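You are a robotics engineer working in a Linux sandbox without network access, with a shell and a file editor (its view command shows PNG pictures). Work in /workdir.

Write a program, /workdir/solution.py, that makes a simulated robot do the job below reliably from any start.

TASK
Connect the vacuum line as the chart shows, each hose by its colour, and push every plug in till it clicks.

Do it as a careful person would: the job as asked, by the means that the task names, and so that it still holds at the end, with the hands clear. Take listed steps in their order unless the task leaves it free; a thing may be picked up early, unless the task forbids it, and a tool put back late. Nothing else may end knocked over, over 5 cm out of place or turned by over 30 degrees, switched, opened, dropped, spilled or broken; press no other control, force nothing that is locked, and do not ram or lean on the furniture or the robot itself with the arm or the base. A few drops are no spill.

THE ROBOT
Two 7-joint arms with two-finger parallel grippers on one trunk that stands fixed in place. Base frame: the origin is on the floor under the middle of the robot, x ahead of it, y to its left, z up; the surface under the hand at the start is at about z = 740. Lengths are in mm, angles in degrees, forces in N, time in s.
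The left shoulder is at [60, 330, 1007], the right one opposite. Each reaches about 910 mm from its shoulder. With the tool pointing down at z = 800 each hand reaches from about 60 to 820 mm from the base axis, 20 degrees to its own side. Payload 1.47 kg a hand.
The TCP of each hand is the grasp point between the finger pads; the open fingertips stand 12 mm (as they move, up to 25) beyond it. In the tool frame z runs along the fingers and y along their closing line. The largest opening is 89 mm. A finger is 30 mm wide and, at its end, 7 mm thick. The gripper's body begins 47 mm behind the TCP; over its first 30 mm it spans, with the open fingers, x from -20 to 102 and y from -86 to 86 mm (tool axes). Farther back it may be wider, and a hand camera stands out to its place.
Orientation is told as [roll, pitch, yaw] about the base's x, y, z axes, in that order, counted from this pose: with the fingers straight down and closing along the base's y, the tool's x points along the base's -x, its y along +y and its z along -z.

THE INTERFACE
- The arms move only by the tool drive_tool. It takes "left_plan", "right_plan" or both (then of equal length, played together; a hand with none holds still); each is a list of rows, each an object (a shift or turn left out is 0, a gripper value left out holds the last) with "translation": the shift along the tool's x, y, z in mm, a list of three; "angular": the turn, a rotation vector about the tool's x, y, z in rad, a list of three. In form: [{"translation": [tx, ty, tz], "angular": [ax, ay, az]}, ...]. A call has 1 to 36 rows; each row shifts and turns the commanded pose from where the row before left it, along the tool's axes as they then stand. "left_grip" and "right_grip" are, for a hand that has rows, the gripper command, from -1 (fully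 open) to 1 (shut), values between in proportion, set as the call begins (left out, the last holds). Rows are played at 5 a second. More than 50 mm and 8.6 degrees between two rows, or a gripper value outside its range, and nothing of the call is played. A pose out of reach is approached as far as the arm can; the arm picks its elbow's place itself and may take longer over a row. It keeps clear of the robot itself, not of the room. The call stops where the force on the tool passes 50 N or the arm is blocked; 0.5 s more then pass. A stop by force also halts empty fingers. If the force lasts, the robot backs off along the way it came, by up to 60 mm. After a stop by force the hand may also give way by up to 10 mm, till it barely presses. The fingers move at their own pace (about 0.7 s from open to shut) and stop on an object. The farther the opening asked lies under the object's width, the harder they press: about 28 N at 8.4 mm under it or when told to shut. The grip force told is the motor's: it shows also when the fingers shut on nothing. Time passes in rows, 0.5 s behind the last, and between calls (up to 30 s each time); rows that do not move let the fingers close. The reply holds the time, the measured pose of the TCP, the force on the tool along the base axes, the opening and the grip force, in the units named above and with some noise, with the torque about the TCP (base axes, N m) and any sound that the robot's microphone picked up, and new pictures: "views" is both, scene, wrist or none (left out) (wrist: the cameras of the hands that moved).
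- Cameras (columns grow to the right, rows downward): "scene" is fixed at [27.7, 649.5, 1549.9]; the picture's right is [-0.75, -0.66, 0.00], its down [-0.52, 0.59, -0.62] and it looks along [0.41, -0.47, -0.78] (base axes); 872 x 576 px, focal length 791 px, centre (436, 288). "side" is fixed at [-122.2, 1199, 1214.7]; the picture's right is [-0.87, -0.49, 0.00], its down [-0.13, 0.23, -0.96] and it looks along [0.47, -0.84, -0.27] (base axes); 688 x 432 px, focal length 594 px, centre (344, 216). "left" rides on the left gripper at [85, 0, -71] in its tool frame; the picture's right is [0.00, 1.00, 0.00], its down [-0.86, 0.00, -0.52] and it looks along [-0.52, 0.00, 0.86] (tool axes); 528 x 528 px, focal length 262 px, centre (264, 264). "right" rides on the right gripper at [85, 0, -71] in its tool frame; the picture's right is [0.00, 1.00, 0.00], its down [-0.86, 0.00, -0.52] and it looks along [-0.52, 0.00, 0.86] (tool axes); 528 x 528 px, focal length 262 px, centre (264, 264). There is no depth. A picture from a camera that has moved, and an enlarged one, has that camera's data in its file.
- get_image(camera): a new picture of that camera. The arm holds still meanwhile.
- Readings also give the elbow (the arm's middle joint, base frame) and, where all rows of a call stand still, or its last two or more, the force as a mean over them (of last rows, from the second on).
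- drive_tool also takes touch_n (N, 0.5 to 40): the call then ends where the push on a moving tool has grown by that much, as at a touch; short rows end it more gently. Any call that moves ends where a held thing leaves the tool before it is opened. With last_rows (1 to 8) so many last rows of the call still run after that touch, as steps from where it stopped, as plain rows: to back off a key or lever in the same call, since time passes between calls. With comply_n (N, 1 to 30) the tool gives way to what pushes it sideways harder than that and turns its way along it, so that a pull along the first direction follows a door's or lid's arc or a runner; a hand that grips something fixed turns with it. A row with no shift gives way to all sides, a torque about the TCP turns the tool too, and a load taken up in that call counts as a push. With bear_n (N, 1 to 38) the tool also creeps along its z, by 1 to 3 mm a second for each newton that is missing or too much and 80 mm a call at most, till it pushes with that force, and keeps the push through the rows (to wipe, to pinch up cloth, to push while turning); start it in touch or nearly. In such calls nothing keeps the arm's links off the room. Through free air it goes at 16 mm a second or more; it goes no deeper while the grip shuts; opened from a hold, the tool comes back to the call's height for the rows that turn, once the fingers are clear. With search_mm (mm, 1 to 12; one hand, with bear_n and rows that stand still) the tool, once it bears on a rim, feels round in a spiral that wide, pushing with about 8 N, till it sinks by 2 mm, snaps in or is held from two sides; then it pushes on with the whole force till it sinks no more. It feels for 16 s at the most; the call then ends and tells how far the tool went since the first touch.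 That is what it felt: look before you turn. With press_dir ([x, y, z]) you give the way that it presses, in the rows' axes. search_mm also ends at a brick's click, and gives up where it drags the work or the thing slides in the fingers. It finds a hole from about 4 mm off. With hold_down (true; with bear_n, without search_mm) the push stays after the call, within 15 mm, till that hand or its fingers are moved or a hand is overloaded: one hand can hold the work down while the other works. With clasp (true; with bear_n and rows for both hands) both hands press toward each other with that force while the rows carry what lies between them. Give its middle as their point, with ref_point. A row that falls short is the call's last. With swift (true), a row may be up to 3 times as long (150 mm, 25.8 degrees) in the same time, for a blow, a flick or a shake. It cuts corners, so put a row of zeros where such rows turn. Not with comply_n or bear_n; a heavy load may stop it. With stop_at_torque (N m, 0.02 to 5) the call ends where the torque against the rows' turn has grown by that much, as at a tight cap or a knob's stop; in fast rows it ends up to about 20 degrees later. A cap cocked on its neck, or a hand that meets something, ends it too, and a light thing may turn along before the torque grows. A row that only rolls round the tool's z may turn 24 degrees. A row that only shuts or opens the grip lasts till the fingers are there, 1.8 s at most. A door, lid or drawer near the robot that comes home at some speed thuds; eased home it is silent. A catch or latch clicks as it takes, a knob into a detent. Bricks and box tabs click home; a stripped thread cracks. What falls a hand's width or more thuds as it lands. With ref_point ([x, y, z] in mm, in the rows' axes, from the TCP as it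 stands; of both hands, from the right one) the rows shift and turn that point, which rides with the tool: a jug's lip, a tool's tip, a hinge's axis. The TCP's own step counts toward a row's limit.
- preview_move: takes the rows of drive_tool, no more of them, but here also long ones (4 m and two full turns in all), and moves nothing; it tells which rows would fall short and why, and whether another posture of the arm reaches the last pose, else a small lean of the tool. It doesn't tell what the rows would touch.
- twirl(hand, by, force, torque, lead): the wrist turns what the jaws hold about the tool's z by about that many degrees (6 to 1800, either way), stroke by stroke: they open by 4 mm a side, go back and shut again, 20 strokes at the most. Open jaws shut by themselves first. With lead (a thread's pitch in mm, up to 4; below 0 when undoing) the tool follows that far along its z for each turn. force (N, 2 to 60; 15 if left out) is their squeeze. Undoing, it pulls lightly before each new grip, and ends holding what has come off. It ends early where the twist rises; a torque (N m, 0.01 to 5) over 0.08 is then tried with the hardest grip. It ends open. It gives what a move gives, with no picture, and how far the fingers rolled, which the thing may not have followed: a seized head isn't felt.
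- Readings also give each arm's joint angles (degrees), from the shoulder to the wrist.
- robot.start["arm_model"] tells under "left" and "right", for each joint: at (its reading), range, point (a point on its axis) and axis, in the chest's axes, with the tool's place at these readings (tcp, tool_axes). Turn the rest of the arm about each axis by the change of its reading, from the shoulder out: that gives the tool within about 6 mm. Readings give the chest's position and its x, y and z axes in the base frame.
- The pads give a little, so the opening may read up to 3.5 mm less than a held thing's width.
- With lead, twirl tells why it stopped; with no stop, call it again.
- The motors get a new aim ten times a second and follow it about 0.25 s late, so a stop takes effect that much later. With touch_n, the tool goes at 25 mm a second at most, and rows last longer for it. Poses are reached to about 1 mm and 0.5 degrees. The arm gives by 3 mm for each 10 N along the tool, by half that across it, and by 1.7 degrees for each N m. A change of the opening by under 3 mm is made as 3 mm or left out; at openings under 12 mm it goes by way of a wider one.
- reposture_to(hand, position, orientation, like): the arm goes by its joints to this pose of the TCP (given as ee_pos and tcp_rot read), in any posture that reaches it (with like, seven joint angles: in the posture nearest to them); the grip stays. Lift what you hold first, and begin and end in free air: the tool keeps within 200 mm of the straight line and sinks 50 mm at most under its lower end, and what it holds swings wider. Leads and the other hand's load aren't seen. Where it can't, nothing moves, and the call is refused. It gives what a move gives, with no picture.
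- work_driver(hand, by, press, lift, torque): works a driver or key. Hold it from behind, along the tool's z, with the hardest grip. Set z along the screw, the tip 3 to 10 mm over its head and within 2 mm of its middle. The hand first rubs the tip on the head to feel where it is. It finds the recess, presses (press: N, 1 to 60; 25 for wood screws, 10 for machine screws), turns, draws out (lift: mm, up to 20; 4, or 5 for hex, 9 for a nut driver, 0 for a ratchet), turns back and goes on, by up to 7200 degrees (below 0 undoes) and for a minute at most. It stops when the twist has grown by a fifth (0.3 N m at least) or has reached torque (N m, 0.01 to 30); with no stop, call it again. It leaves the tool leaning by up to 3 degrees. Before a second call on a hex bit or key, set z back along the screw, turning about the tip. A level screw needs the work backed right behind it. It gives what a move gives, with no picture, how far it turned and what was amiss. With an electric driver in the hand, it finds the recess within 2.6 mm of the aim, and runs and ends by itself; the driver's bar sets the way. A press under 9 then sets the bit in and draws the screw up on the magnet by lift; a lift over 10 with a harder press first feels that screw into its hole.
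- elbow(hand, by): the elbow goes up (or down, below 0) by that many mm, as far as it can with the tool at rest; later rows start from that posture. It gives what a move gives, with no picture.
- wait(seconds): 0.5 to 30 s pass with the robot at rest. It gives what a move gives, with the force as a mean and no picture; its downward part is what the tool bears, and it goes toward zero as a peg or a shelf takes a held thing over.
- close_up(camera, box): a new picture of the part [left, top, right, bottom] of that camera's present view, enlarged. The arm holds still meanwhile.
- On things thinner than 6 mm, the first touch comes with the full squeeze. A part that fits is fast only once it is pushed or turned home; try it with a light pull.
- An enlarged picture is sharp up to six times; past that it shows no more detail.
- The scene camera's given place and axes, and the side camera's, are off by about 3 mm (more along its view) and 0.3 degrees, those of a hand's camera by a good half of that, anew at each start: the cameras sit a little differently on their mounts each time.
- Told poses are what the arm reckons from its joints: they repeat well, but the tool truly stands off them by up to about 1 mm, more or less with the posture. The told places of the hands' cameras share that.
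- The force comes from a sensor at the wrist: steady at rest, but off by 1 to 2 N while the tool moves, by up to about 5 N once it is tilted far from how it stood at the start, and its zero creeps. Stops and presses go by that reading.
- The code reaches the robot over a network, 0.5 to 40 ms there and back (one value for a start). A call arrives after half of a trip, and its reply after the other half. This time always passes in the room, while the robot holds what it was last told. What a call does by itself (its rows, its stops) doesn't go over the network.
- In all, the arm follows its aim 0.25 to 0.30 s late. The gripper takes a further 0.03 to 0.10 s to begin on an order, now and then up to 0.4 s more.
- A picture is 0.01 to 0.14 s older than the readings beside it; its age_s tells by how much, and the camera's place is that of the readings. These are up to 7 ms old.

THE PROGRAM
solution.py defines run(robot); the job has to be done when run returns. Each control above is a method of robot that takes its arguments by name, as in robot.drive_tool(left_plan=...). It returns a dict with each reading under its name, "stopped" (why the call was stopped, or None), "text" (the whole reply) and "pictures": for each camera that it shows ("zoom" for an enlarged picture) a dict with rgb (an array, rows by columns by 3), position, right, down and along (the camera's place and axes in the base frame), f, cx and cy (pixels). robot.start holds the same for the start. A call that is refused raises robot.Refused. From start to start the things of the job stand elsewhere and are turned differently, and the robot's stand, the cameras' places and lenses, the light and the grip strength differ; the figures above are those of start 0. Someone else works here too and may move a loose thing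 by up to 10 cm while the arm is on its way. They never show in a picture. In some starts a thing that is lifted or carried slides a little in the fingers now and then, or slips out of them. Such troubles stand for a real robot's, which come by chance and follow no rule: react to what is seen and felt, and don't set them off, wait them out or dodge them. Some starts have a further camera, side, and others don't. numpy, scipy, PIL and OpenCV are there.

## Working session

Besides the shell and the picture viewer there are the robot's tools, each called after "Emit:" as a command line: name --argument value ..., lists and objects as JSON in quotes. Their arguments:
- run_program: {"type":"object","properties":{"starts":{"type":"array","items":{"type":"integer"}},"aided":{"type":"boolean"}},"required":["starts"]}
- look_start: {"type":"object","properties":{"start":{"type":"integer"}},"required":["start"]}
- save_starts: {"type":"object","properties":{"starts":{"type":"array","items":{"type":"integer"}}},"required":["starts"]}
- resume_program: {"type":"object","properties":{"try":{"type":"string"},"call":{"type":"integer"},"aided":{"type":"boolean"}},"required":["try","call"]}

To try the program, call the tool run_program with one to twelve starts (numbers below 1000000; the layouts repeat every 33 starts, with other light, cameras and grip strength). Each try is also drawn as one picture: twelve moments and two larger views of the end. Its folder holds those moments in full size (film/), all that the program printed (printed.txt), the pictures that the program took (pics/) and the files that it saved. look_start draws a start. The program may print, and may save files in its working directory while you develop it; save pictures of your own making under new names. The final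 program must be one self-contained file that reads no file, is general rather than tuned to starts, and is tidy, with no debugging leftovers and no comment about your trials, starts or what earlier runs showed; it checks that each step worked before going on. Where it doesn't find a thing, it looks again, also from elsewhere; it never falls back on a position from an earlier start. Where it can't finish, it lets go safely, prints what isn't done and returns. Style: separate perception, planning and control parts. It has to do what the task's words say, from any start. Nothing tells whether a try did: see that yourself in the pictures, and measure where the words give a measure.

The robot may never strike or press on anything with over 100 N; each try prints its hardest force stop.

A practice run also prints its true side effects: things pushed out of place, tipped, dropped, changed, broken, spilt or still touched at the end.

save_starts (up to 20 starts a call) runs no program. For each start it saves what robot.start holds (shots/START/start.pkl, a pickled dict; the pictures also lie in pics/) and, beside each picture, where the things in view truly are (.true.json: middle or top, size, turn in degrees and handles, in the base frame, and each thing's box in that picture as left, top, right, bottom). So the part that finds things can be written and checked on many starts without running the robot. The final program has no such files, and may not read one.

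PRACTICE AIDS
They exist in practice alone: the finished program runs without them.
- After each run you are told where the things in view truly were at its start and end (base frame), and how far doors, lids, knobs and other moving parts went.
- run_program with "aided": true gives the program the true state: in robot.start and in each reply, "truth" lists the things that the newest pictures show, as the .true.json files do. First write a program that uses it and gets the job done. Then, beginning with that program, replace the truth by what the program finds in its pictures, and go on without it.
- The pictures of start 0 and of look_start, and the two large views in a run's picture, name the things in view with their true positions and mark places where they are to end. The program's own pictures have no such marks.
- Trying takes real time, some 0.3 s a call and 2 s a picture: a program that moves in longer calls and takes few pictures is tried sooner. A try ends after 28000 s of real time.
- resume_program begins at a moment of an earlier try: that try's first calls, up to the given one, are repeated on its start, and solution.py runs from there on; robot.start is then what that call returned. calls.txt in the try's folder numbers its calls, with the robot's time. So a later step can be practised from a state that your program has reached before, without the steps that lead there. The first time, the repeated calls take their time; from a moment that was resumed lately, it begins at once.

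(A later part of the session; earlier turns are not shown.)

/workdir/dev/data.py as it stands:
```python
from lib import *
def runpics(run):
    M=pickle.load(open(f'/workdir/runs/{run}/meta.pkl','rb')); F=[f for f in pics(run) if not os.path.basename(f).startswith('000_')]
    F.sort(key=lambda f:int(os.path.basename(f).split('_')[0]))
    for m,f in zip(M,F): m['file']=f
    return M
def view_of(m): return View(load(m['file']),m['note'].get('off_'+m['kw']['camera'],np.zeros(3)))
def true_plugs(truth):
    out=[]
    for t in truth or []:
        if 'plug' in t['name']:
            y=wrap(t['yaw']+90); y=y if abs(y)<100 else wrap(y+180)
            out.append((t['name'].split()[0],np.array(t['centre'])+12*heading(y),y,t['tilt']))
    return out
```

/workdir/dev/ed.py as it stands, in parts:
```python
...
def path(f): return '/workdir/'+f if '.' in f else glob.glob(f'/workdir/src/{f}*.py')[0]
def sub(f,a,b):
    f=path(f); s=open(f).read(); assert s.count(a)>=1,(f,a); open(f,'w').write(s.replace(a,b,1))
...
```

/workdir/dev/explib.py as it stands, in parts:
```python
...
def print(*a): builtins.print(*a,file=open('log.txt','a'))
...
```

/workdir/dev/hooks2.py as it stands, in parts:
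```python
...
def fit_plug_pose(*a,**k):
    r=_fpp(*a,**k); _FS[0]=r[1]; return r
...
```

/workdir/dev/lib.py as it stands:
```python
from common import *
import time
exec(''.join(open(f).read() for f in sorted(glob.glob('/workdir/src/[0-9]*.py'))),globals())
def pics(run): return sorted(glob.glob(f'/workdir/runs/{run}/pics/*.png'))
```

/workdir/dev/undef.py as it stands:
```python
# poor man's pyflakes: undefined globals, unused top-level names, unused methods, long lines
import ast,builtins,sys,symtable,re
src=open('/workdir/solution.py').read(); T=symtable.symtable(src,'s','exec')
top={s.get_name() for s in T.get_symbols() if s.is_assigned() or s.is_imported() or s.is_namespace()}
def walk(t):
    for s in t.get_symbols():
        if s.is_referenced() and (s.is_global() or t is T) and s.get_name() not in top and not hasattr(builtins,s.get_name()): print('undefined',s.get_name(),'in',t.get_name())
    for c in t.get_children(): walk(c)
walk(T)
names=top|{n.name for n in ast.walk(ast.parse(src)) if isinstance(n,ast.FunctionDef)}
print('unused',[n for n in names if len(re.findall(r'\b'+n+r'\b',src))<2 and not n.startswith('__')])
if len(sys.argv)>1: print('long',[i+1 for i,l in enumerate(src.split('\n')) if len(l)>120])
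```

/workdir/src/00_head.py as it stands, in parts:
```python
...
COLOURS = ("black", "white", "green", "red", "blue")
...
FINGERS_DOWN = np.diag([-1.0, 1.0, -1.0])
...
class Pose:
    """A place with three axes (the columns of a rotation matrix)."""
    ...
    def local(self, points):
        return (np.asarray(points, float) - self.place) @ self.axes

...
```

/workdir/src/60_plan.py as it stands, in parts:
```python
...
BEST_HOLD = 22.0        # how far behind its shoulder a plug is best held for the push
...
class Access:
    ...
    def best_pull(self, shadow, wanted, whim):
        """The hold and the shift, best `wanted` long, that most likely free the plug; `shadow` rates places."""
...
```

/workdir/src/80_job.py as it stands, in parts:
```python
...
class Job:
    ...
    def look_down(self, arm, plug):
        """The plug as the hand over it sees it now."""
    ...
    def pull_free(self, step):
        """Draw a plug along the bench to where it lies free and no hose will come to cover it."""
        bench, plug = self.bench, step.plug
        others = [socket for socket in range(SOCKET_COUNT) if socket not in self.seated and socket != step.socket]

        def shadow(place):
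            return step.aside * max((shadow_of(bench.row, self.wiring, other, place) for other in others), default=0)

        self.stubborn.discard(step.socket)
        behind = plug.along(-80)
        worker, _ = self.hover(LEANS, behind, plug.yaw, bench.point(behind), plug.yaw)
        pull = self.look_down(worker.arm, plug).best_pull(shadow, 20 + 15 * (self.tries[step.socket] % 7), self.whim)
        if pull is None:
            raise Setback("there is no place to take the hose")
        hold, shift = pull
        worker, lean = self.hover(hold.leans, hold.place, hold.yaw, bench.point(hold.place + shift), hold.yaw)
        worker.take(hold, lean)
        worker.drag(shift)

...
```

```bash
cd /workdir; cat src/25_chart.py src/30_plugs.py src/35_held.py src/50_kinematics.py
```

```text
def find_diagram(view):
    """The pixels of the chart's red, green and blue boxes and a box's size; None if they don't show."""
    rgb = smooth(view.rgb, 1)
    blobs = []
    for channel in range(3):
        mask = (rgb[..., channel] > 1.25 * np.delete(rgb, channel, 2).max(2) + 8).astype(np.uint8)
        _, _, stats, middles = cv2.connectedComponentsWithStats(cv2.morphologyEx(mask, cv2.MORPH_OPEN, np.ones((11, 11))))
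        blobs.append([(middle, np.sqrt(area)) for (_, _, width, height, area), middle in zip(stats[1:], middles[1:])
                      if area > 0.4 * max(width, height) ** 2])
    rows = []
    for boxes in product(*blobs):
        middles, sizes = (np.array(part) for part in zip(*boxes))
        length, bend = np.linalg.svd(middles - middles.mean(0))[1] / sizes.mean()
        if length < 8:
            rows.append((bend + np.ptp(sizes) / sizes.mean(), middles, sizes.mean()))
    flaw, middles, size = min(rows, key=lambda row: row[0], default=(np.inf, None, None))
    return (middles, size) if flaw < 0.5 else None


def lines_crossed(line, size):
    """The colour of each mark along a scan line, None for one that is no drawn hose. A box is `size` long."""
    ratios = line / (ndimage.percentile_filter(line, 72, (2 * size, 1)) + 0.1)
    inked = ndimage.binary_closing(abs(ratios - 1).max(1) > 0.06, np.ones(size // 10))
    colours = []
    for (run,) in ndimage.find_objects(ndimage.label(inked)[0]):
        ink = ratios[(run.start + run.stop) // 2]
        if not 0.1 * size < run.stop - run.start < 0.4 * size:
            colours.append(None)
        elif np.ptp(ink) > 0.2:
            colours.append((RED, GREEN, BLUE)[ink.argmax()])
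        else:
            colours.append(BLACK if ink.mean() < 0.45 else WHITE if ink.mean() > 0.85 else None)
    return colours


def read_chart(view, middles, size):
    """The colours of the hoses where they leave the chart's row of boxes, from left to right; or None."""
    middle = middles.mean(0)
    rightward, downward = np.linalg.svd(middles - middle)[2]
    rightward = rightward * -np.sign((view.rays(middle + rightward) - view.rays(middle))[1])
    downward = downward * -np.sign((view.rays(middle + downward) - view.rays(middle))[2])
    steps = np.arange(-10, 10, 0.02)
    rgb = smooth(view.rgb, 0.6)
    votes = Counter()
    for drop, slant in product(np.arange(0.6, 1.2, 0.05), (-0.02, 0.0, 0.02)):
        pixels = middle + size * (steps[:, None] * (rightward + slant * downward) + drop * downward)
        line = np.column_stack([sample(rgb[..., channel], pixels) for channel in range(3)])
        colours = lines_crossed(line, 50)
        readings = [tuple(colours[first:first + SOCKET_COUNT]) for first in range(len(colours))]
        votes.update(reading for reading in readings
                     if all(reading.count(colour) == 2 for colour in range(len(COLOURS))))
    return next((reading for reading, count in votes.items() if count >= max(3, 0.7 * sum(votes.values()))), None)


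LINE_STEP = 4.0         # between the points of a traced hose
CLEAR_PLUG = 0.95       # the score of a plug that shows beyond doubt


def classify(rgb, bench_colour):
    """The label of each pixel. Tints are taken against the bench's own, so light and shade drop out."""
    ratios = rgb / bench_colour
    light = ratios.mean(2)
    red, green, blue = np.moveaxis(ratios, 2, 0) / (light + 0.04)
    plain = (abs(blue - red) < 0.08) & (abs(green - red) < 0.06) & (light > 0.4)
    shade = light / ((smooth(light * plain, 10) + 0.01) / (smooth(plain, 10) + 0.01))
    greyness = np.clip(blue - red, 0, 0.25)
    tests = {RED: red - np.maximum(green, blue) > 0.25 + np.maximum(green - blue, 0),
             BRASS: np.minimum(red, green) - blue > 0.25,
             BLUE: blue - np.maximum(red, green) > 0.45,
             GREEN: green - np.maximum(red, blue) > 0.13,
             BLACK: shade < 0.42 + 1.6 * greyness,
             WHITE: shade > 1.4 - 2.4 * greyness}
    labels = np.select(list(tests.values()), list(tests), BARE).astype(np.uint8)
    solid = sum(cv2.morphologyEx((labels == label).astype(np.uint8), cv2.MORPH_OPEN, np.ones((3, 3)))
                for label in range(UNSEEN))
    return labels[tuple(ndimage.distance_transform_edt(solid == 0, return_distances=False, return_indices=True))]


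class Map:
    """One view redrawn from above and labelled, at a pixel per mm. Its places are in the bench's frame."""
    CORNER = np.array([-420, -620])
    SHAPE = (422, 1240)

    def __init__(self, view, bench):
        self.view, self.bench = view, bench
        self.eye = bench.pose.local(view.camera.place)
        self.places = np.moveaxis(np.indices(self.SHAPE), 0, 2) + self.CORNER
        points = bench.pose.apply(np.dstack([self.places, np.full(self.SHAPE, BODY_RADIUS)]))
        seen = view.shows(points) & (self.places[..., 0] < 0) & (self.places[..., 0] > -bench.depth)
        sharp = smooth(view.rgb, max(0.3, 0.4 * view.focal / self.eye[2]))
        self.rgb = cv2.remap(sharp, view.project(points).astype(np.float32), None, cv2.INTER_LINEAR)
        open_bench = seen & (abs(self.places[..., 0] + 150) < 130)
        self.labels = np.full(self.SHAPE, UNSEEN, np.uint8)
        if open_bench.any():
            window = ndimage.find_objects(seen.astype(int))[0]
            self.labels[window] = classify(self.rgb[window], np.median(self.rgb[open_bench], 0))
            self.labels[~seen] = UNSEEN

    def at(self, image, places):
        cells = np.clip(np.rint(places - self.CORNER).astype(int), 0, np.array(self.SHAPE) - 1)
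        return image[cells[..., 0], cells[..., 1]]

    def lowered(self, place, height):
        """Where a thing shows that is at this height over the place."""
        return self.eye[:2] + (place - self.eye[:2]) * (self.eye[2] - BODY_RADIUS) / (self.eye[2] - height)

    def raised(self, mask, height):
        """Where the things in the mask stand if they are at this height over the bench."""
        scale = (self.eye[2] - height) / (self.eye[2] - BODY_RADIUS)
        row, column = (self.eye[:2] - self.CORNER) * (1 - scale)
        return cv2.warpAffine(mask.astype(np.uint8), np.array([[scale, 0, column], [0, scale, row]]), self.SHAPE[::-1]) > 0


def bench_depth(plans):
    """How far the bench top reaches from the panels: up to where most of a map's row gets darker."""
    light = np.hstack([plan.rgb.mean(2) for plan in plans])
    seen = np.hstack([plan.labels != UNSEEN for plan in plans])
    both = seen[:-6] & seen[6:]
    share = (both & (light[:-6] < 0.85 * light[6:])).sum(1) / (both.sum(1) + 50)
    return -(share.argmax() + 6.0 + Map.CORNER[0]) if share.max() > 0.3 else np.inf


def patch(along, across, step=3.0):
    """Points that cover a rectangle given by its two spans."""
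    axes = [np.linspace(low, high, int((high - low) / step + 1.5)) for low, high in (along, across)]
    return np.stack(np.meshgrid(*axes), -1).reshape(-1, 2)


def laid(points, places, yaws):
    """Flat points turned by each of the yaws and put at each of the places."""
    angles = np.radians(np.asarray(yaws, float))[..., None]
    turned = [points[:, 0] * np.cos(angles) - points[:, 1] * np.sin(angles),
              points[:, 0] * np.sin(angles) + points[:, 1] * np.cos(angles)]
    return np.stack(turned, -1) + np.asarray(places, float)[..., None, :]


@dataclass(eq=False)
class Plug:
    """A loose plug in the map that shows it: the place of its shoulder and the way it points."""
    plan: Map
    colour: int
    place: np.ndarray
    yaw: float
    score: float = 0.0

    def along(self, distance):
        return self.place + np.multiply.outer(distance, heading(self.yaw)[:2])

    def is_in(self, socket):
        """Whether this is rather the sight of a plug that sticks in the socket."""
        rear = self.plan.lowered([-BODY_LENGTH - 4, self.plan.bench.row[socket]], SOCKET_HEIGHT)
        return np.linalg.norm(self.along(-BODY_LENGTH) - rear) < 14 and abs(self.yaw) < 30


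def plug_pattern(colour):
    """A plug seen from above: points about its body's middle, and what each label there says for a plug."""
    end = BODY_LENGTH / 2
    parts = [(patch((1 - end, end - 1), (-7.5, 7.5)), {colour: 1.0, BARE: -1.5, BRASS: -0.5}),
             (patch((end + 3, end + PIN_LENGTH - 2), (-2, 2), 2), {BRASS: 0.35, BARE: -0.3, colour: -0.35}),
             (-patch((end + 3, end + BOOT_LENGTH - 1), (-2, 2), 2), {BLACK: 0.2, BARE: -0.3, BRASS: -0.3}),
             (-patch((end + BOOT_LENGTH + 3, end + BOOT_LENGTH + 20), (-1, 1), 2), {colour: 0.25, BARE: -0.2})]
    for side in (-1, 1):
        parts.append((patch((-end, end), (11, 15)) * [1, side], {colour: -0.4}))
        parts += [(patch((end + 3, end + 12), (6, 9)) * [way, side], {colour: -0.25}) for way in (-1, 1)]
    votes = [np.tile([vote.get(label, 0) / len(points) for label in range(UNSEEN + 1)], (len(points), 1))
             for points, vote in parts]
    return np.concatenate([points for points, _ in parts]), np.concatenate(votes)


def fit_plug(plan, colour, middle):
    """The plug of this colour that best fits the map with its body near `middle`."""
    points, votes = plug_pattern(colour)
    yaw = 0.0
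    for reach, step, turn, turn_step in ((12, 3, 180, 10), (3, 1, 8, 2), (1, 0.5, 2, 1)):
        places = middle + patch((-reach, reach), (-reach, reach), step)
        yaws = yaw + np.arange(-turn, turn + 0.1, turn_step)
        scores = votes[np.arange(len(points)), plan.at(plan.labels, laid(points, places[:, None], yaws))].sum(-1)
        best = np.nonzero(scores >= scores.max() - (0.02 if step < 3 else 0))
        middle, yaw = (places[best[0]].mean(0), yaws[best[1]].mean()) if step < 3 else (places[best[0][0]], yaws[best[1][0]])
    return Plug(plan, colour, middle + BODY_LENGTH / 2 * heading(yaw)[:2], wrap(yaw), scores.max())


def find_plugs(plan, colour):
    """The loose plugs of one colour in a map, the clearest first."""
    own = plan.labels == colour
    bulk = smooth(own, 6) - smooth(own, 20)
    peaks = np.argwhere((bulk > 0.25) & (bulk == ndimage.maximum_filter(bulk, 19)))
    peaks = peaks[np.argsort(-bulk[tuple(peaks.T)])][:12]
    plugs = [fit_plug(plan, colour, peak + Map.CORNER) for peak in peaks]
    return distinct([plug for plug in plugs if plug.score > 0.55])


def distinct(plugs):
    """Of sightings at one place, only the clearest."""
    kept = []
    for plug in sorted(plugs, key=lambda plug: -plug.score):
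        middle = plug.along(-BODY_LENGTH / 2)
        if all(np.linalg.norm(other.along(np.linspace(-BODY_LENGTH - 10, 10, 12)) - middle, axis=1).min() > 13
               for other in kept):
            kept.append(plug)
    return kept


def trace_hose(plug, length=160.0):
    """The middle line of a plug and its hose as far as it shows: points from the shoulder backward."""
    plan = plug.plan
    support = smooth((plan.labels == plug.colour) * 1.0 - (plan.labels == BARE), 1.5)
    turns = np.arange(-12.0, 13.0, 3.0)
    lines = plug.along(-np.arange(LINE_STEP / 2, BODY_LENGTH + BOOT_LENGTH, LINE_STEP))[None]
    known = lines.shape[1]
    yaws, scores = np.array([plug.yaw + 180]), np.zeros(1)
    for _ in range(int(length / LINE_STEP)):
        yaws = np.add.outer(yaws, turns).ravel()
        lines = lines.repeat(len(turns), 0)
        ends = laid(np.array([[LINE_STEP, 0]]), lines[:, -1], yaws)
        scores = np.subtract.outer(scores, (turns / 20) ** 2).ravel() + plan.at(support, ends[:, 0])
        order = np.argsort(-scores)
        states = np.column_stack([ends[:, 0] // 1.5, yaws // 3])[order]
        kept = order[np.sort(np.unique(states, axis=0, return_index=True)[1])[:200]]
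        lines, yaws, scores = np.hstack([lines, ends])[kept], yaws[kept], scores[kept]
    return lines[0, :known + np.cumsum(np.r_[0, plan.at(support, lines[0, known:]) - 0.15]).argmax()]


def free_room(plug, line, raised_colours):
    """For each place of the plug's map, the way to the nearest thing other than this plug and its hose.

    It is negative inside a thing. Hoses of the raised colours hang from a socket, so they may
    be anywhere along the line of sight up to the socket's height.
    """
    plan = plug.plan

    def near(points, radius):
        cells = np.rint(points - Map.CORNER).astype(np.int32)[:, ::-1]
        return cv2.polylines(np.zeros(Map.SHAPE, np.uint8), [cells], False, 1, int(2 * radius)) > 0

    labels = plan.labels.copy()
    body = near(plug.along([-3, 3 - BODY_LENGTH]), BODY_RADIUS + 6)
    labels[(labels == plug.colour) & (body | near(line, HOSE_RADIUS + 4))] = BARE
    labels[(labels == BLACK) & near(plug.along([-BODY_LENGTH, -BODY_LENGTH - BOOT_LENGTH]), 9)] = BARE
    labels[(labels == BRASS) & near(plug.along([0, PIN_LENGTH]), PIN_RADIUS + 4)] = BARE
    _, blobs, stats, _ = cv2.connectedComponentsWithStats((labels != BARE).astype(np.uint8))
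    taken = (labels != BARE) & (stats[blobs, cv2.CC_STAT_AREA] > 70)
    hanging = taken & np.isin(labels, raised_colours)
    for height, reach in ((19, 200), (30, 150), (SOCKET_HEIGHT, 110)):
        taken |= plan.raised(hanging, height) & (plan.places[..., 0] > -reach)
    outside, inside = (cv2.distanceTransform(mask.astype(np.uint8), cv2.DIST_L2, 5) for mask in (~taken, taken))
    return outside - inside


def plug_edges():
    """The edges of a plug that show from behind and above, in its own frame: points and their directions."""
    def rim(x, radius, angle):
        return np.array([x, radius * np.sin(np.radians(angle)), radius * np.cos(np.radians(angle))])

    corner, rear, end = BODY_RADIUS / np.cos(np.pi / 8), -BODY_LENGTH, -BODY_LENGTH - BOOT_LENGTH
    edges = [(rim(0, corner, angle), rim(0, corner, angle + 45), 12) for angle in (-67.5, -22.5, 22.5)]
    edges += [(rim(rear, corner - 0.3, angle), rim(rear, corner - 0.3, angle + 45), 5)
              for angle in (-157.5, -67.5, -22.5, 22.5, 112.5)]
    edges += [(rim(x, radius, angle), rim(x, radius, angle + 30), count) for angle in range(-90, 90, 30)
              for x, radius, count in ((rear, BOOT_RADII[0], 3), (end, HOSE_RADIUS, 2))]
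    edges += [(rim(rear, BOOT_RADII[0], angle), rim(end, BOOT_RADII[1], angle), 5) for angle in (-97, 97)]
    edges += [(rim(rear, corner, angle), rim(0, corner, angle), 5) for angle in (-22.5, 22.5)]
    return (np.concatenate([np.linspace(a, b, 2 * count + 1)[1::2] for a, b, count in edges]),
            np.concatenate([np.tile(unit(b - a), (count, 1)) for a, b, count in edges]))


def fit_plug_pose(view, expected, reach, spread):
    """The pose of a plug seen from close by, and how well its edges show (0 to 1).

    It is sought within `reach` of the expected pose and thought likely within `spread`;
    both give the shift ahead, to the left and up, and the angle by which the pin is raised.
    """
    image = smooth(np.sqrt(view.rgb + 4), 0.25 * view.scale(expected.place))
    slopes = np.gradient(image, axis=1) + 1j * np.gradient(image, axis=0)
    power = (abs(slopes) ** 2).sum(2)
    grain = (slopes ** 2).sum(2) / (power + 2 * np.sqrt(power * np.median(power)) + 3 * np.median(power))
    points, directions = plug_edges()

    def axes_of(values):
        return expected.axes @ Rotation.from_rotvec(np.outer(values[:, 3], [0, -1, 0]), degrees=True).as_matrix()

    def rate(values, grain):
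        axes, places = axes_of(values).transpose(0, 2, 1), expected.apply(values[:, None, :3])
        pixels = view.project(points @ axes + places)
        normals = unit(view.project((points + directions) @ axes + places) - pixels) @ [1j, -1]
        shown = (sample(grain, pixels) * normals.conj() ** 2).real.mean(1)
        return shown, shown - 0.02 * np.log1p(((values / spread) ** 2)).sum(1)

    steps = np.array([1.0, 0.6, 1.0, 3.0])
    counts = (np.asarray(reach) / steps).astype(int)
    values = steps * np.array(list(product(*(range(-count, count + 1) for count in counts))))
    blur = 0.3 * view.scale(expected.place)
    merit = rate(values, 1.5 * (smooth(grain.real, blur) + 1j * smooth(grain.imag, blur)))[1]
    nudges = np.array(list(product(*((-1, 0, 1) if count else (0,) for count in counts))))
    for kept, share in ((30, 0.4), (8, 0.2), (2, 0.1)):
        values = (values[np.argsort(-merit)[:kept], None] + share * steps * nudges).reshape(-1, 4)
        shown, merit = rate(values, grain)
    best = merit.argmax()
    return Pose(expected.apply(values[best, :3]), axes_of(values)[best]), shown[best]


def find_held_plug(view, expected):
    """The pose of the plug between the fingers, or None if none shows there."""
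    pose, shown = fit_plug_pose(view, expected, reach=(9, 0.7, 6, 33), spread=(3, 1, 1, 10))
    return pose if shown > 0.3 else None


def plug_gap(view, ring, yaw):
    """How far the plug in the socket at `ring` stands out from its seat, or None if no plug shows there."""
    expected = Pose(ring - 5 * heading(yaw), frame(yaw))
    pose, shown = fit_plug_pose(view, expected, reach=(9, 4, 0, 0), spread=(30, 10, 1, 1))
    return (ring - pose.place) @ heading(yaw) if shown > 0.3 else None


# ======================================================================================
# Planning
# ======================================================================================

class Kinematics:
    """One arm's geometry, from the model that the robot tells."""
    SHOULDER, ELBOW, WRIST = 0, 3, 5

    def __init__(self, model, chest):
        self.rest = np.array(model["at"], float)
        self.low, self.high = np.array(model["range"], float).T
        self.points = chest.apply(model["point"])
        self.axes = np.array(model["axis"], float) @ chest.axes.T
        self.tool = chest @ Pose(np.array(model["tcp"], float), np.array(model["tool_axes"], float).T)
        self.shoulder, elbow, wrist = self.points[[self.SHOULDER, self.ELBOW, self.WRIST]]
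        self.sense = np.sign(self.axes[self.SHOULDER, 2])   # one arm is the mirror image of the other
        self.length = np.linalg.norm(elbow - self.shoulder) + np.linalg.norm(wrist - elbow)
        self.wrist_in_tool = self.tool.local(wrist)

    def forward(self, joints):
        """The tool's pose, and the place and the axis of each joint."""
        turns = Rotation.from_rotvec(self.axes * np.radians(joints - self.rest)[:, None]).as_matrix()
        part, places, axes = Pose(np.zeros(3), np.eye(3)), [], []
        for turn, point, axis in zip(turns, self.points, self.axes):
            places.append(part.apply(point))
            axes.append(part.axes @ axis)
            part = part @ Pose(point - turn @ point, turn)
        return part @ self.tool, np.array(places), np.array(axes)

    def elbow(self, joints):
        return self.forward(joints)[1][self.ELBOW]

    def spare_reach(self, tool):
        """How much farther the arm could stretch at this pose of the tool."""
        shoulder = tool.local(self.shoulder)
        across = np.hypot(*shoulder[:2]) - np.hypot(*self.wrist_in_tool[:2])
        return self.length - np.hypot(across, shoulder[2] - self.wrist_in_tool[2])

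    def spare_turn(self, postures):
        """How near any joint comes to an end of its range."""
        return np.minimum(postures - self.low, self.high - postures).min()

    def bearing(self, place):
        return yaw_of(place - self.shoulder)

    def solve(self, tool, swing=0.0):
        """The posture for a pose of the tool with the elbow up and swung this far to the left; or None."""
        def residuals(joints):
            pose, places, _ = self.forward(joints)
            left = (places[self.ELBOW] - self.shoulder) @ heading(self.bearing(places[self.WRIST]) + 90)
            return np.r_[pose.place - tool.place, 200 * (pose.axes - tool.axes).ravel(), 0.1 * (left - swing)]

        bearing, twist, facing = self.sense * np.array([self.bearing(tool.place), np.clip(swing, -70, 70),
                                                        yaw_of(tool.axes[:, 0])])
        guess = [bearing + twist, 0.25 * abs(swing), -twist, 100, 0, 80, bearing - facing]
        fit = least_squares(residuals, guess, max_nfev=60)
        return wrap(fit.x) if np.linalg.norm(fit.fun) < 2 and self.spare_turn(wrap(fit.x)) > 3 else None

    def follow(self, joints, targets):
        """The postures on the straight ways from pose to pose: the arm turns its joints as little as can be."""
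        postures = [joints]
        for target, steps in product(targets, range(6, 0, -1)):
            tool, places, axes = self.forward(postures[-1])
            way = np.r_[target.place - tool.place, Rotation.from_matrix(target.axes @ tool.axes.T).as_rotvec()]
            jacobian = np.hstack([np.cross(axes, tool.place - places), axes]).T
            postures.append(postures[-1] + np.degrees(np.linalg.pinv(jacobian) @ way) / steps)
        return np.array(postures)
```

```bash
cd /workdir; cat src/60_plan.py src/70_control.py; cat dev/build.sh; cat dev/th.py
```

```text
FINGERTIP = 24.8        # how far the nearly shut fingers reach beyond the TCP
BEST_HOLD = 22.0        # how far behind its shoulder a plug is best held for the push
LAST_HOLD = 30.0        # and how far at the most
RELEASE_OPENING = 30.0
STAND_OFF = 12.0        # between pin and panel before the push
LOOK_DROP = 7.0         # a plug held this much too low leaves the socket in sight
FLUSH = 2.5             # the widest gap that a plug that is home may seem to have
MOST_STEPS = 40
WATCH_POSTS = (230.0, 170.0, 330.0)     # how far from the middle the hands stand to look over the bench
HOVER_HEIGHT = 220.0    # of the TCP over the bench: clear of all the devices
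WATCH_HEIGHT = 290.0
CARRY_HEIGHT = 54.0     # of a held plug's underside: over the plugs that are in
LEANS = (8, 13, 18, 23, 28)
ROLLS = (0, -8, 8, -16, 16)
HOSE_LENGTH = 385.0
ENOUGH_ROOM = 3.5       # around the fingers where they close
ELBOW_ROOM = 80.0       # how far beyond the ends of the socket row an elbow is free to go


def grasp_pose(point, yaw, lean, floor):
    """The tool with its fingers on both sides of `point` and their lowest corner on `floor`."""
    axes = tool_pose(point, yaw, lean).axes
    height = floor - (axes @ [FINGER_WIDTH / 2, 0, FINGERTIP])[2]
    front = (axes @ [-FINGER_WIDTH / 2, 0, FINGERTIP]) @ heading(yaw)
    place = point + (FINGER_WIDTH / 2 - front) * heading(yaw)
    return Pose(np.array([place[0], place[1], height]), axes)


def aiming_pose(held, tip, yaw):
    """The tool with the pin of a plug at `tip`, as level as may be. `held` is the plug in the tool's frame."""
    level = np.degrees(np.arctan2(held.axes[2, 0], -held.axes[0, 0]))
    pose = tool_pose(tip, yaw, np.clip(level, LEANS[0] - 6, LEANS[-1] + 6))
    return pose.moved(tip - (pose @ held).apply([PIN_LENGTH, 0, 0]))


def hover_pose(kinematics, point, yaw, bench):
    """High over a point, with the camera as nearly straight above it as the arm's reach allows."""
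    above = np.array([point[0], point[1], bench.top + HOVER_HEIGHT])
    poses = [tool_pose(above + ahead * heading(yaw), yaw, lean)
             for ahead, lean in ((50, 0), (25, 0), (0, 0), (0, 10), (0, 20), (-30, 25))]
    return next((pose for pose in poses if kinematics.spare_reach(pose) > 15), poses[-1])


def relaxed_pose(kinematics, place, yaw, lean=0.0):
    """A pose at `place`, as near to this yaw as the wrist rolls with the elbow up, and its posture."""
    bearing = kinematics.bearing(place)
    pose = tool_pose(place, bearing - kinematics.sense * max(kinematics.sense * (bearing - yaw), 12), lean)
    return pose, kinematics.solve(pose)


@dataclass
class Route:
    """How an arm takes a plug and brings it to its socket without running a joint to its end."""
    hand: str
    lean: float
    hover: Pose
    joints: np.ndarray
    cost: float


def awkwardness(kinematics, postures, bench):
    """The cost of a run of postures.

    A joint at its end makes the arm throw its elbow out, and beside the bench there may be a wall.
    """
    places = bench.pose.local([kinematics.shoulder] + [kinematics.elbow(joints) for joints in postures[::3]])
    out = abs(places[:, 1]).max() - max(np.ptp(bench.row) / 2 + ELBOW_ROOM, abs(places[0, 1]) + 10)
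    spare = kinematics.spare_turn(postures)
    if spare < 3:
        return np.inf
    return 0.02 * abs(np.diff(postures, axis=0)).sum() + max(0.0, 20 - spare) ** 2 / 3 + max(0.0, out / 10) ** 2


def best_roll(kinematics, bench, postures, push, pin, rolls):
    """The least cost of going on from these postures to a push, and the roll about the pin that gives it."""
    inward = heading(bench.yaw)
    options = []
    for roll in rolls:
        rolled = push.turned(pin, inward, roll)
        onward = kinematics.follow(postures[-1], [rolled.moved(25 * UP - 35 * inward), rolled, rolled.moved(70 * UP)])
        cost = 0.4 * abs(roll) + awkwardness(kinematics, np.vstack([postures, onward]), bench)
        options.append((cost if kinematics.spare_reach(rolled) > 5 else np.inf, roll))
    return min(options)


def plan_routes(arms, bench, leans, rolls, start, start_yaw, goal, goal_yaw):
    """The ways to carry something from `start` to `goal`, push on there and rise again."""
    routes = []
    for hand, kinematics in arms.items():
        hover = hover_pose(kinematics, start, start_yaw, bench)
        for lean in leans:
            take = grasp_pose(start, start_yaw, lean, bench.top)
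            push = grasp_pose(goal + 15 * heading(goal_yaw), goal_yaw, lean, goal[2] - BODY_RADIUS)
            spare = min(kinematics.spare_reach(take), kinematics.spare_reach(push))
            if spare > 8:
                break
        else:
            continue
        for swing in range(-180, 181, 30):
            joints = kinematics.solve(hover, swing)
            if joints is not None:
                taking = kinematics.follow(joints, [take.moved(150 * UP), take, take.moved(CARRY_HEIGHT * UP)])
                cost, _ = best_roll(kinematics, bench, taking, push, goal, rolls)
                routes.append(Route(hand, lean, hover, joints, cost + lean + 0.08 * abs(swing) - 0.03 * spare))
    return [route for route in routes if route.cost < np.inf]


def safe_leans(place, yaw, filled):
    """The leans at which the hand, down on the bench, keeps off the devices and the plugs at `filled`."""
    knuckles = laid(patch((-20, 18), (-42, 42), 6), place, yaw)
    if any(((knuckles[:, 0] > -BODY_LENGTH - BOOT_LENGTH) & (abs(knuckles[:, 1] - y) < 11)).any() for y in filled):
        return []
    corners = [(-15, 22, FINGERTIP, -3), (15, 22, FINGERTIP, -3), (-20, 70, -47, -3),
               (-38, 45, -80, 8), (120, 70, -47, -3)]
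    points, limits = np.hsplit(np.vstack([corners, np.multiply(corners, [1, -1, 1, 1])]), [3])
    return [lean for lean in LEANS if (grasp_pose(np.r_[place, 0], yaw, lean, 0).apply(points)[:, :1] < limits).all()]


@dataclass
class Hold:
    """Where the fingers can close on a plug or its hose, `back` behind the shoulder, in the bench's frame.

    If there is too little room for them to come down there, they do so at `landing`.
    """
    back: float
    place: np.ndarray
    yaw: float
    width: float
    room: float
    leans: list
    landing: "Hold" = None

    @property
    def opening(self):
        return max(14.0, self.width + 2 * np.clip(self.room - 2, 2.5, 6))


class Access:
    """How the fingers can get at a loose plug, with the sockets in `seated` filled."""

    def __init__(self, plug, wiring, seated):
        self.plug = plug
        self.filled = plug.plan.bench.row[sorted(seated)]
        self.line = trace_hose(plug)
        self.free = free_room(plug, self.line, [wiring[socket] for socket in seated])
        self.holds = []
        for index in range(2, len(self.line) - 2):
            back, place = (index + 0.5) * LINE_STEP, self.line[index]
            front = back - FINGER_WIDTH / 2 - 2
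            yaw = plug.yaw if front < BODY_LENGTH else yaw_of(self.line[index - 2] - self.line[index + 2])
            radius = (BODY_RADIUS if front < BODY_LENGTH else
                      BOOT_RADII[0] if front < BODY_LENGTH + BOOT_LENGTH else HOSE_RADIUS)
            leans = safe_leans(place, yaw, self.filled)
            if leans:
                self.holds.append(Hold(back, place, yaw, 2 * radius, self.room(place, yaw, radius), leans))

    def room(self, place, yaw, radius=BODY_RADIUS):
        """The gap between the fingers, shut on something of this radius, and all else; below 0, the overlap."""
        across = radius + FINGER_THICKNESS
        footprint = patch((-FINGER_WIDTH / 2, FINGER_WIDTH / 2 - 2), (-across, across), 2)
        gaps = self.plug.plan.at(self.free, laid(footprint, place, yaw))
        return np.maximum(gaps.min(-1), 0) - 40 * (gaps < 0).mean(-1)

    def push_hold(self):
        """A free hold from which the plug can be pushed in, or None."""
        holds = [hold for hold in self.holds if hold.back <= LAST_HOLD and hold.room >= ENOUGH_ROOM]
        return max(holds, key=lambda hold: min(hold.room, 7) - ((hold.back - BEST_HOLD) / 6) ** 2, default=None)

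    def tight_hold(self, whim):
        """A hold for the push that the fingers can edge their way to from a free place close by, or None."""
        options = []
        for hold in [hold for hold in self.holds if hold.back <= LAST_HOLD]:
            landings = [other for other in self.holds if 0 < other.back - hold.back < 45]
            shifts = [(ahead, 0) for ahead in range(4, 30, 4)] + [(0, left) for left in range(-12, 13, 3) if left]
            landings += [replace(hold, back=hold.back - ahead, place=laid(np.array([[ahead, left]]), hold.place, hold.yaw)[0])
                         for ahead, left in shifts]
            for landing in [landing for landing in landings if self.room(landing.place, landing.yaw) >= ENOUGH_ROOM]:
                leans = [lean for lean in safe_leans(landing.place, landing.yaw, self.filled) if lean in hold.leans]
                effort = np.linalg.norm(landing.place - hold.place) / (3 if landing.back == hold.back else 8)
                if leans:
                    options.append((effort + ((hold.back - BEST_HOLD) / 8) ** 2 + whim(),
                                    replace(hold, leans=leans, landing=landing)))
        return min(options, key=lambda option: option[0])[1] if options else None

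    def way_out(self, hold):
        """How far the plug has to be drawn back till nothing lies over or close to its front."""
        ahead = np.arange(min(-12.0, FINGER_WIDTH / 2 - (hold.landing or hold).back), PIN_LENGTH + 5)
        covered = ahead[self.plug.plan.at(self.free, self.plug.along(ahead)) < 7]
        return ahead[-1] + 4 - covered.min() if len(covered) else 0.0

    def best_pull(self, shadow, wanted, whim):
        """The hold and the shift, best `wanted` long, that most likely free the plug; `shadow` rates places."""
        def drawback(hold):
            return abs(hold.back - BEST_HOLD) / 25 - min(hold.room, ENOUGH_ROOM + 1)

        holds, options = [], []
        for hold in sorted(self.holds, key=drawback):
            if len(holds) < 3 and all(abs(hold.back - other.back) > FINGER_WIDTH for other in holds):
                holds.append(hold)
                risk = drawback(hold) + 2 * max(0.0, ENOUGH_ROOM - hold.room) + 3 * whim()
                options += [(risk + cost + max(0.0, wanted - np.linalg.norm(shift)) / 10, hold, shift)
                            for cost, shift in self.pulls(hold, shadow)]
        return min(options, key=lambda option: option[0])[1:] if options else None

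    def pulls(self, hold, shadow):
        """The shifts that are possible from one hold, each with its cost."""
        trailing = np.clip((hold.back - BODY_LENGTH - BOOT_LENGTH) / 50, 0, 1)
        grip = int(BEST_HOLD / LINE_STEP)
        for turn, distance in product(range(-75, 76, 15), range(20, 131, 10)):
            path = hold.place - np.outer(np.arange(0, distance + 1, LINE_STEP), heading(hold.yaw + turn)[:2])
            if path[-1, 0] < 50 - min(self.plug.plan.bench.depth, 320) or not safe_leans(path[-1], hold.yaw, self.filled):
                continue
            shift = path[-1] - path[0]
            track = np.vstack([self.line[:int(hold.back / LINE_STEP)], path, path[1:] + shift])[len(path) - 1:]
            cost = distance / 50 + (1 + 2 * trailing) * (turn / 60) ** 2
            cost -= np.minimum(self.room(path, hold.yaw, hold.width / 2), 0).sum() / 5
            for place, yaw, chance in ((self.line[grip] + shift, self.plug.yaw, 1 - trailing / 2),
                                       (track[grip], yaw_of(track[0] - track[grip]), trailing / 2)):
                cramped = LEANS[1] not in safe_leans(place, yaw, self.filled)
                cost += chance * (3 * shadow(place) + 15 * cramped - min(self.room(place, yaw), 14))
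            yield cost, shift


def shadow_of(row, wiring, socket, place):
    """How badly a plug whose middle is at `place` will be covered by the hose that goes into a socket."""
    other = next(index for index, colour in enumerate(wiring) if colour == wiring[socket] and index != socket)
    half_span = (row[other] - row[socket]) / 2
    angles = np.linspace(0, np.pi / 2, 20)
    out = np.r_[0, 20, BODY_LENGTH + BOOT_LENGTH + (2 * HOSE_LENGTH / np.pi - abs(half_span)) * np.sin(angles)]
    aside = np.r_[0, 0, half_span * (1 - np.cos(angles))]
    gaps = [np.hypot(out + place[0], row[socket] + bent * aside - place[1]).min() for bent in (0, 1)]
    return np.interp(gaps, (25, 50), (1, 0)).mean() * np.interp(-place[0], (70, 150), (4, 1))


def assign_sockets(plugs, wiring, seated, row):
    """The socket for each loose plug: the left one of a hose's plugs gets the left socket."""
    sockets = {}
    for colour in set(wiring):
        empty = [socket for socket, wanted in enumerate(wiring) if wanted == colour and socket not in seated]
        own = sorted((plug for plug in plugs if plug.colour == colour), key=lambda plug: -plug.along(-60)[1])
        if len(own) < len(empty):
            empty.sort(key=lambda socket: sum(abs(row[socket] - plug.place[1]) for plug in own))
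        sockets.update(zip(own, empty))
    return sockets


@dataclass
class Step:
    """A plug to be put into its socket or, with `aside`, only to be drawn out of another hose's way."""
    plug: Plug
    socket: int
    aside: bool = False


def next_step(plugs, wiring, seated, tries):
    """Take first what lies free and whose hose will cover no other loose plug."""
    row = plugs[0].plan.bench.row
    sockets = assign_sockets(plugs, wiring, seated, row)
    steps = []
    for plug, socket in sockets.items():
        blocked = Access(plug, wiring, seated).push_hold() is None
        covers = sum(shadow_of(row, wiring, socket, other.along(-BEST_HOLD)) for other in sockets if other is not plug)
        covered = max((shadow_of(row, wiring, other, plug.along(-BEST_HOLD)) for other in sockets.values()
                       if other != socket), default=0)
        begun = any(wiring[other] == plug.colour for other in seated)
        cost = 2 * blocked + 0.45 * tries[socket] ** 1.5 - plug.place[0] / 1000
        steps.append((cost + covers - 0.8 * begun, Step(plug, socket)))
        if covered > 1.5 and not begun:
            steps.append((cost + 2.4 - 0.2 * covered, Step(plug, socket, aside=True)))
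    return min(steps, key=lambda step: step[0])[1]


# ======================================================================================
# Control
# ======================================================================================

class Link:
    """The robot with its newest readings and a count of the clicks heard."""

    def __init__(self, robot):
        self.robot = robot
        self.readings = dict(robot.start)
        self.clicks = 0

    def call(self, control, **arguments):
        reply = getattr(self.robot, control)(**arguments)
        self.readings.update(reply)
        heard = [line for line in reply["text"].splitlines() if line.startswith("heard")]
        self.clicks += sum("snap" in line or "click" in line for line in heard)
        return reply


def rows_between(pose, targets, step):
    """The rows that lead straight from pose to pose, by at most `step` each."""
    rows = []
    for target in targets:
        shift = target.place - pose.place
        turn = Rotation.from_matrix(pose.axes.T @ target.axes).as_rotvec()
        count = int(max(np.linalg.norm(shift) / step, np.degrees(np.linalg.norm(turn)) / 7)) + 1
        for row in range(count):
            axes = pose.axes @ Rotation.from_rotvec(turn * row / count).as_matrix()
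            rows.append({"translation": (shift @ axes / count).tolist(), "angular": (turn / count).tolist()})
        pose = target
    return rows


class Arm:
    """One arm with its gripper and camera."""
    STIFFNESS = 3.3     # N per mm, about the most that the arm has in any posture

    def __init__(self, link, hand):
        self.link = link
        self.hand = hand
        start = link.robot.start
        chest = Pose(np.array(start["chest position"], float), np.array(start["chest axes"], float).T)
        self.kinematics = Kinematics(start["arm_model"][hand], chest)
        self.side = np.sign(self.kinematics.shoulder[1])
        self.camera_offset = np.zeros(3)
        self.lens = self.look()
        self.mount = self.pose.inverse() @ self.lens.camera

    def reading(self, name):
        return np.array(self.link.readings[f"{self.hand}_{name}"], float)

    @property
    def pose(self):
        turn = Rotation.from_euler("xyz", self.reading("tcp_rot"), degrees=True).as_matrix()
        return Pose(self.reading("ee_pos"), turn @ FINGERS_DOWN)

    @property
    def joints(self):
        return self.reading("joint angles")

    @property
    def opening(self):
        return float(self.reading("gripper_width"))

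    @property
    def force(self):
        return self.reading("wrist_force")

    @property
    def holds_plug(self):
        return abs(self.opening - 2 * BODY_RADIUS) < 3

    def look(self):
        return View(self.link.call("get_image", camera=self.hand)["pictures"][self.hand], self.camera_offset)

    def zoom(self, pixel, width):
        """An enlarged view of the square about a pixel."""
        size = self.lens.rgb.shape[0]
        half = int(np.clip(width, size / 6, size) / 2)
        middle = np.clip(np.round(pixel), half, size - half).astype(int)
        reply = self.link.call("close_up", camera=self.hand, box=np.r_[middle - half, middle + half].tolist())
        return View(reply["pictures"]["zoom"], self.camera_offset)

    def look_at(self, point, width):
        """An enlarged view that spans `width` at the point."""
        local = self.lens.camera.apply((self.pose @ self.mount).local(point))
        return self.zoom(self.lens.project(local), width * self.lens.scale(local))

    def look_closely(self):
        """Two enlarged views that cover all that the fingers leave free."""
        size = self.lens.rgb.shape[0]
        return [self.zoom((column, 0), 0.6 * size) for column in (0, size)]

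    def play(self, rows, opening=None, **options):
        if opening is not None:
            options[f"{self.hand}_grip"] = float(np.clip(1 - 2 * opening / FULL_OPENING, -1, 1))
        return self.link.call("drive_tool", **{f"{self.hand}_plan": rows}, **options)

    def move(self, *targets, step=40.0, **options):
        """Go straight from pose to pose, by at most `step` a row."""
        rows = rows_between(self.pose, targets, step)
        for first in range(0, len(rows), 36):
            reply = self.play(rows[first:first + 36], **options)
            if reply["stopped"]:
                break
        return reply

    def press(self, direction, most, way, clicks):
        """Push harder and harder, up to `most`, till there is one more click or the tool has gone `way`.

        The arm bends aside under the load, which would wedge a plug, so each step also takes
        out the side forces and the tilt. It ends with the load taken off.
        """
        start = aim = self.pose
        rest = self.force
        for force in np.minimum(np.linspace(0.6, 1.15, 10), 1) * most:
            clicked = self.link.clicks > clicks
            shift = (force * direction + self.force - rest) / self.STIFFNESS
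            shift -= max(0.0, shift @ direction - 5) * direction
            tilt = Rotation.from_matrix(start.axes @ self.pose.axes.T).as_rotvec()
            last, aim = aim, Pose(aim.place + shift, Rotation.from_rotvec(0.7 * tilt).as_matrix() @ aim.axes)
            if self.play(rows_between(last, [aim], 3))["stopped"]:
                return
            if clicked or (self.pose.place - start.place) @ direction > way:
                break
        self.play(rows_between(aim, [self.pose], 6))

    def is_at(self, target, distance=4.0, angle=3.0):
        turn = Rotation.from_matrix(self.pose.axes.T @ target.axes).magnitude()
        return np.linalg.norm(self.pose.place - target.place) < distance and np.degrees(turn) < angle

    def grip(self, opening):
        return self.play([{}], opening)

    def reposture(self, target, joints):
        """Go by the joints to a pose in free air; False if the arm can't."""
        if joints is None:
            return False
        if self.is_at(target) and abs(self.joints - joints).max() < 15:
            return True
        orientation = Rotation.from_matrix(target.axes @ FINGERS_DOWN).as_euler("xyz", degrees=True)
        try:
            self.link.call("reposture_to", hand=self.hand, position=target.place.tolist(),
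                           orientation=orientation.tolist(), like=joints.tolist())
        except self.link.robot.Refused:
            return False
        return self.is_at(target)


#!/bin/bash
cd /workdir; cat src/[0-9]*.py "$@" > solution.py; python3 -c "import ast;ast.parse(open('solution.py').read())"
from data import *
from multiprocessing import Pool
np.set_printoptions(precision=1,suppress=True)
def one(a):
    run,m=a; v=view_of(m)
    P=Pose(np.array(m['ee_pos']),Rotation.from_euler('xyz',m['tcp_rot'],degrees=True).as_matrix()@FINGERS_DOWN); E=P@Pose(*m['note']['held'])
    a,sa=fit_plug_pose(v,E,(9,.7,6,33),(3,1,1,10)); b,sb=fit_plug_pose(v,E,(18,.7,6,33),(3,1,1,10))
    T=[t for t in true_plugs(m['truth']) if t[0]==COLOURS[m['note']['colour']]]; t=min(T,key=lambda t:np.linalg.norm(t[1]-P.place))
    if np.linalg.norm(a.place-b.place)>1.5: print(run,m['n'],t[0],round(sa,2),a.local(t[1]),round(sb,2),b.local(t[1]),E.local(b.place))
    return m['note']['colour'],sb
J=[]
for r in sorted(glob.glob('/workdir/runs/017*')):
    run=os.path.basename(r); J+=[(run,m) for m in runpics(run) if m['who'].endswith('plug_in/look_between_fingers')]
with Pool(2) as p: R=np.array(p.map(one,J))
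print(len(R),[(c,np.percentile(R[R[:,0]==c,1]*100,[0,10,50])) for c in range(5)])
```

```bash
cd /workdir/dev; cat ed.py; cat > th.py <<'EOF'
from data import *
from multiprocessing import Pool
import time
np.set_printoptions(precision=1,suppress=True)
def one(a):
    run,m=a; v=view_of(m)
    P=Pose(np.array(m['ee_pos']),Rotation.from_euler('xyz',m['tcp_rot'],degrees=True).as_matrix()@FINGERS_DOWN); E=P@Pose(*m['note']['held'])
    a,sa=fit_plug_pose(v,E,(9,.7,6,33),(3,1,1,10)); t0=time.time(); b,sb=fit_plug_pose(v,E,(18,.7,15,33),(3,1,1,10)); dt=time.time()-t0
    T=[t for t in true_plugs(m['truth']) if t[0]==COLOURS[m['note']['colour']]]; t=min(T,key=lambda t:np.linalg.norm(t[1]-P.place))
    if np.linalg.norm(a.place-b.place)>1.5 or np.linalg.norm(a.local(t[1]))>4: print(run,m['n'],t[0],round(sa,2),a.local(t[1]),round(sb,2),b.local(t[1]),E.local(b.place),round(dt,1),flush=True)
    return m['note']['colour'],sa
J=[]
for r in sorted(glob.glob('/workdir/runs/017*')):
    run=os.path.basename(r); J+=[(run,m) for m in runpics(run) if m['who'].endswith('plug_in/look_between_fingers')]
with Pool(2) as p: R=np.array(p.map(one,J))
print(len(R),[(c,np.percentile(R[R[:,0]==c,1]*100,[0,10,50])) for c in range(5)])
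EOF
time python3 th.py
```

```text
import glob
def path(f): return '/workdir/'+f if '.' in f else glob.glob(f'/workdir/src/{f}*.py')[0]
def sub(f,a,b):
    f=path(f); s=open(f).read(); assert s.count(a)>=1,(f,a); open(f,'w').write(s.replace(a,b,1))
def between(f,a,b,new):
    """replace from the start of a up to (not including) b; b=None: to the end"""
    f=path(f); s=open(f).read(); i=s.index(a); j=len(s) if b is None else s.index(b,i); open(f,'w').write(s[:i]+new+s[j:])
017_start58 306 red 0.46 [-6.5 -1.3  3.8] 0.57 [ 0.4 -1.5  1.2] [-3.7  0.1 10. ] 1.7
017_start55 385 green 0.26 [1.1 0.  7.2] 0.61 [ 0.7 -0.1 -2.1] [ 0.5  0.2 12.4] 1.7
017_start59 262 white 0.46 [-5.8  0.1  3.6] 0.5 [-1.8  0.2  0.7] [-13.7  -0.4  -0.6] 1.6
112 [(0, array([41.1, 52.4, 56.9])), (1, array([45.8, 62. , 69.7])), (2, array([26.4, 58.6, 66.6])), (3, array([42.5, 59. , 65.8])), (4, array([56.7, 62.4, 66.3]))]
real	2m1.162s
user	3m16.214s
sys	0m38.355s
```

```bash
cd /workdir/dev; sed -i "s#m\['who'\].endswith('plug_in/look_between_fingers')#m['who'].endswith('look_between_fingers') and not m['who'].endswith('plug_in/look_between_fingers')#" th.py; time python3 th.py
```

```text
017_start59 267 white 0.55 [-6.1 -0.5  4.4] 0.55 [-6.1 -0.5  4.4] [0.3 0.3 0.2] 1.7
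017_start59 273 white 0.52 [-5.6 -0.1  4.9] 0.52 [-5.6 -0.1  4.9] [-0.1  0.1 -0.2] 1.8
017_start59 277 white 0.14 [-44.  -14.9  -7.9] 0.14 [-44.  -14.9  -7.9] [-5.2  0.1 -0.2] 1.8
122 [(0, array([40.8, 45.9, 55.1])), (1, array([13.5, 62.4, 74.9])), (2, array([62.9, 66.9, 74.7])), (3, array([46.6, 58.1, 72. ])), (4, array([59.3, 68.9, 73.1]))]
real	2m14.307s
user	3m31.116s
sys	0m41.120s
```

```bash
cd /workdir/dev; python3 - <<'EOF'
from ed import *
sub('35_held','reach=(9, 0.7, 6, 33)','reach=(18, 0.7, 15, 33)')
sub('60_plan','''    def best_pull(self, shadow, wanted, whim):
        """The hold and the shift, best `wanted` long, that most likely free the plug; `shadow` rates places."""
        def drawback(hold):
            return abs(hold.back - BEST_HOLD) / 25''','''    def best_pull(self, back, wanted, shadow, whim):
        """The hold, best this far `back`, and the shift, best `wanted` long, that most likely free the plug."""
        def drawback(hold):
            return abs(hold.back - back) / 25''')
sub('60_plan','''        """The shifts that are possible from one hold, each with its cost."""''','''        """The shifts that are possible from one hold, each with its cost; `shadow` rates where the plug ends."""''')
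sub('60_plan','RELEASE_OPENING = 30.0','HOSE_HOLD = 62.0        # and where its bare hose is held\nRELEASE_OPENING = 30.0')
sub('80_job','''        pull = self.look_down(worker.arm, plug).best_pull(shadow, 20 + 15 * (self.tries[step.socket] % 7), self.whim)
''','''        back, length = BEST_HOLD if step.aside else HOSE_HOLD, 20 + 15 * (self.tries[step.socket] % 7)
        pull = self.look_down(worker.arm, plug).best_pull(back, length, shadow, self.whim)
''')
EOF
grep -n "best_pull" *.py; cd ..; dev/build.sh dev/hooks.py dev/hooks2.py; python3 dev/undef.py
```

```text
hooks2.py:41:_wrap(Access,'best_pull',lambda r,*a:log('PULL',r and (r[0].back,r[0].place.round(),round(r[0].yaw),round(float(r[0].room),1),r[1].round())))
unused []
```

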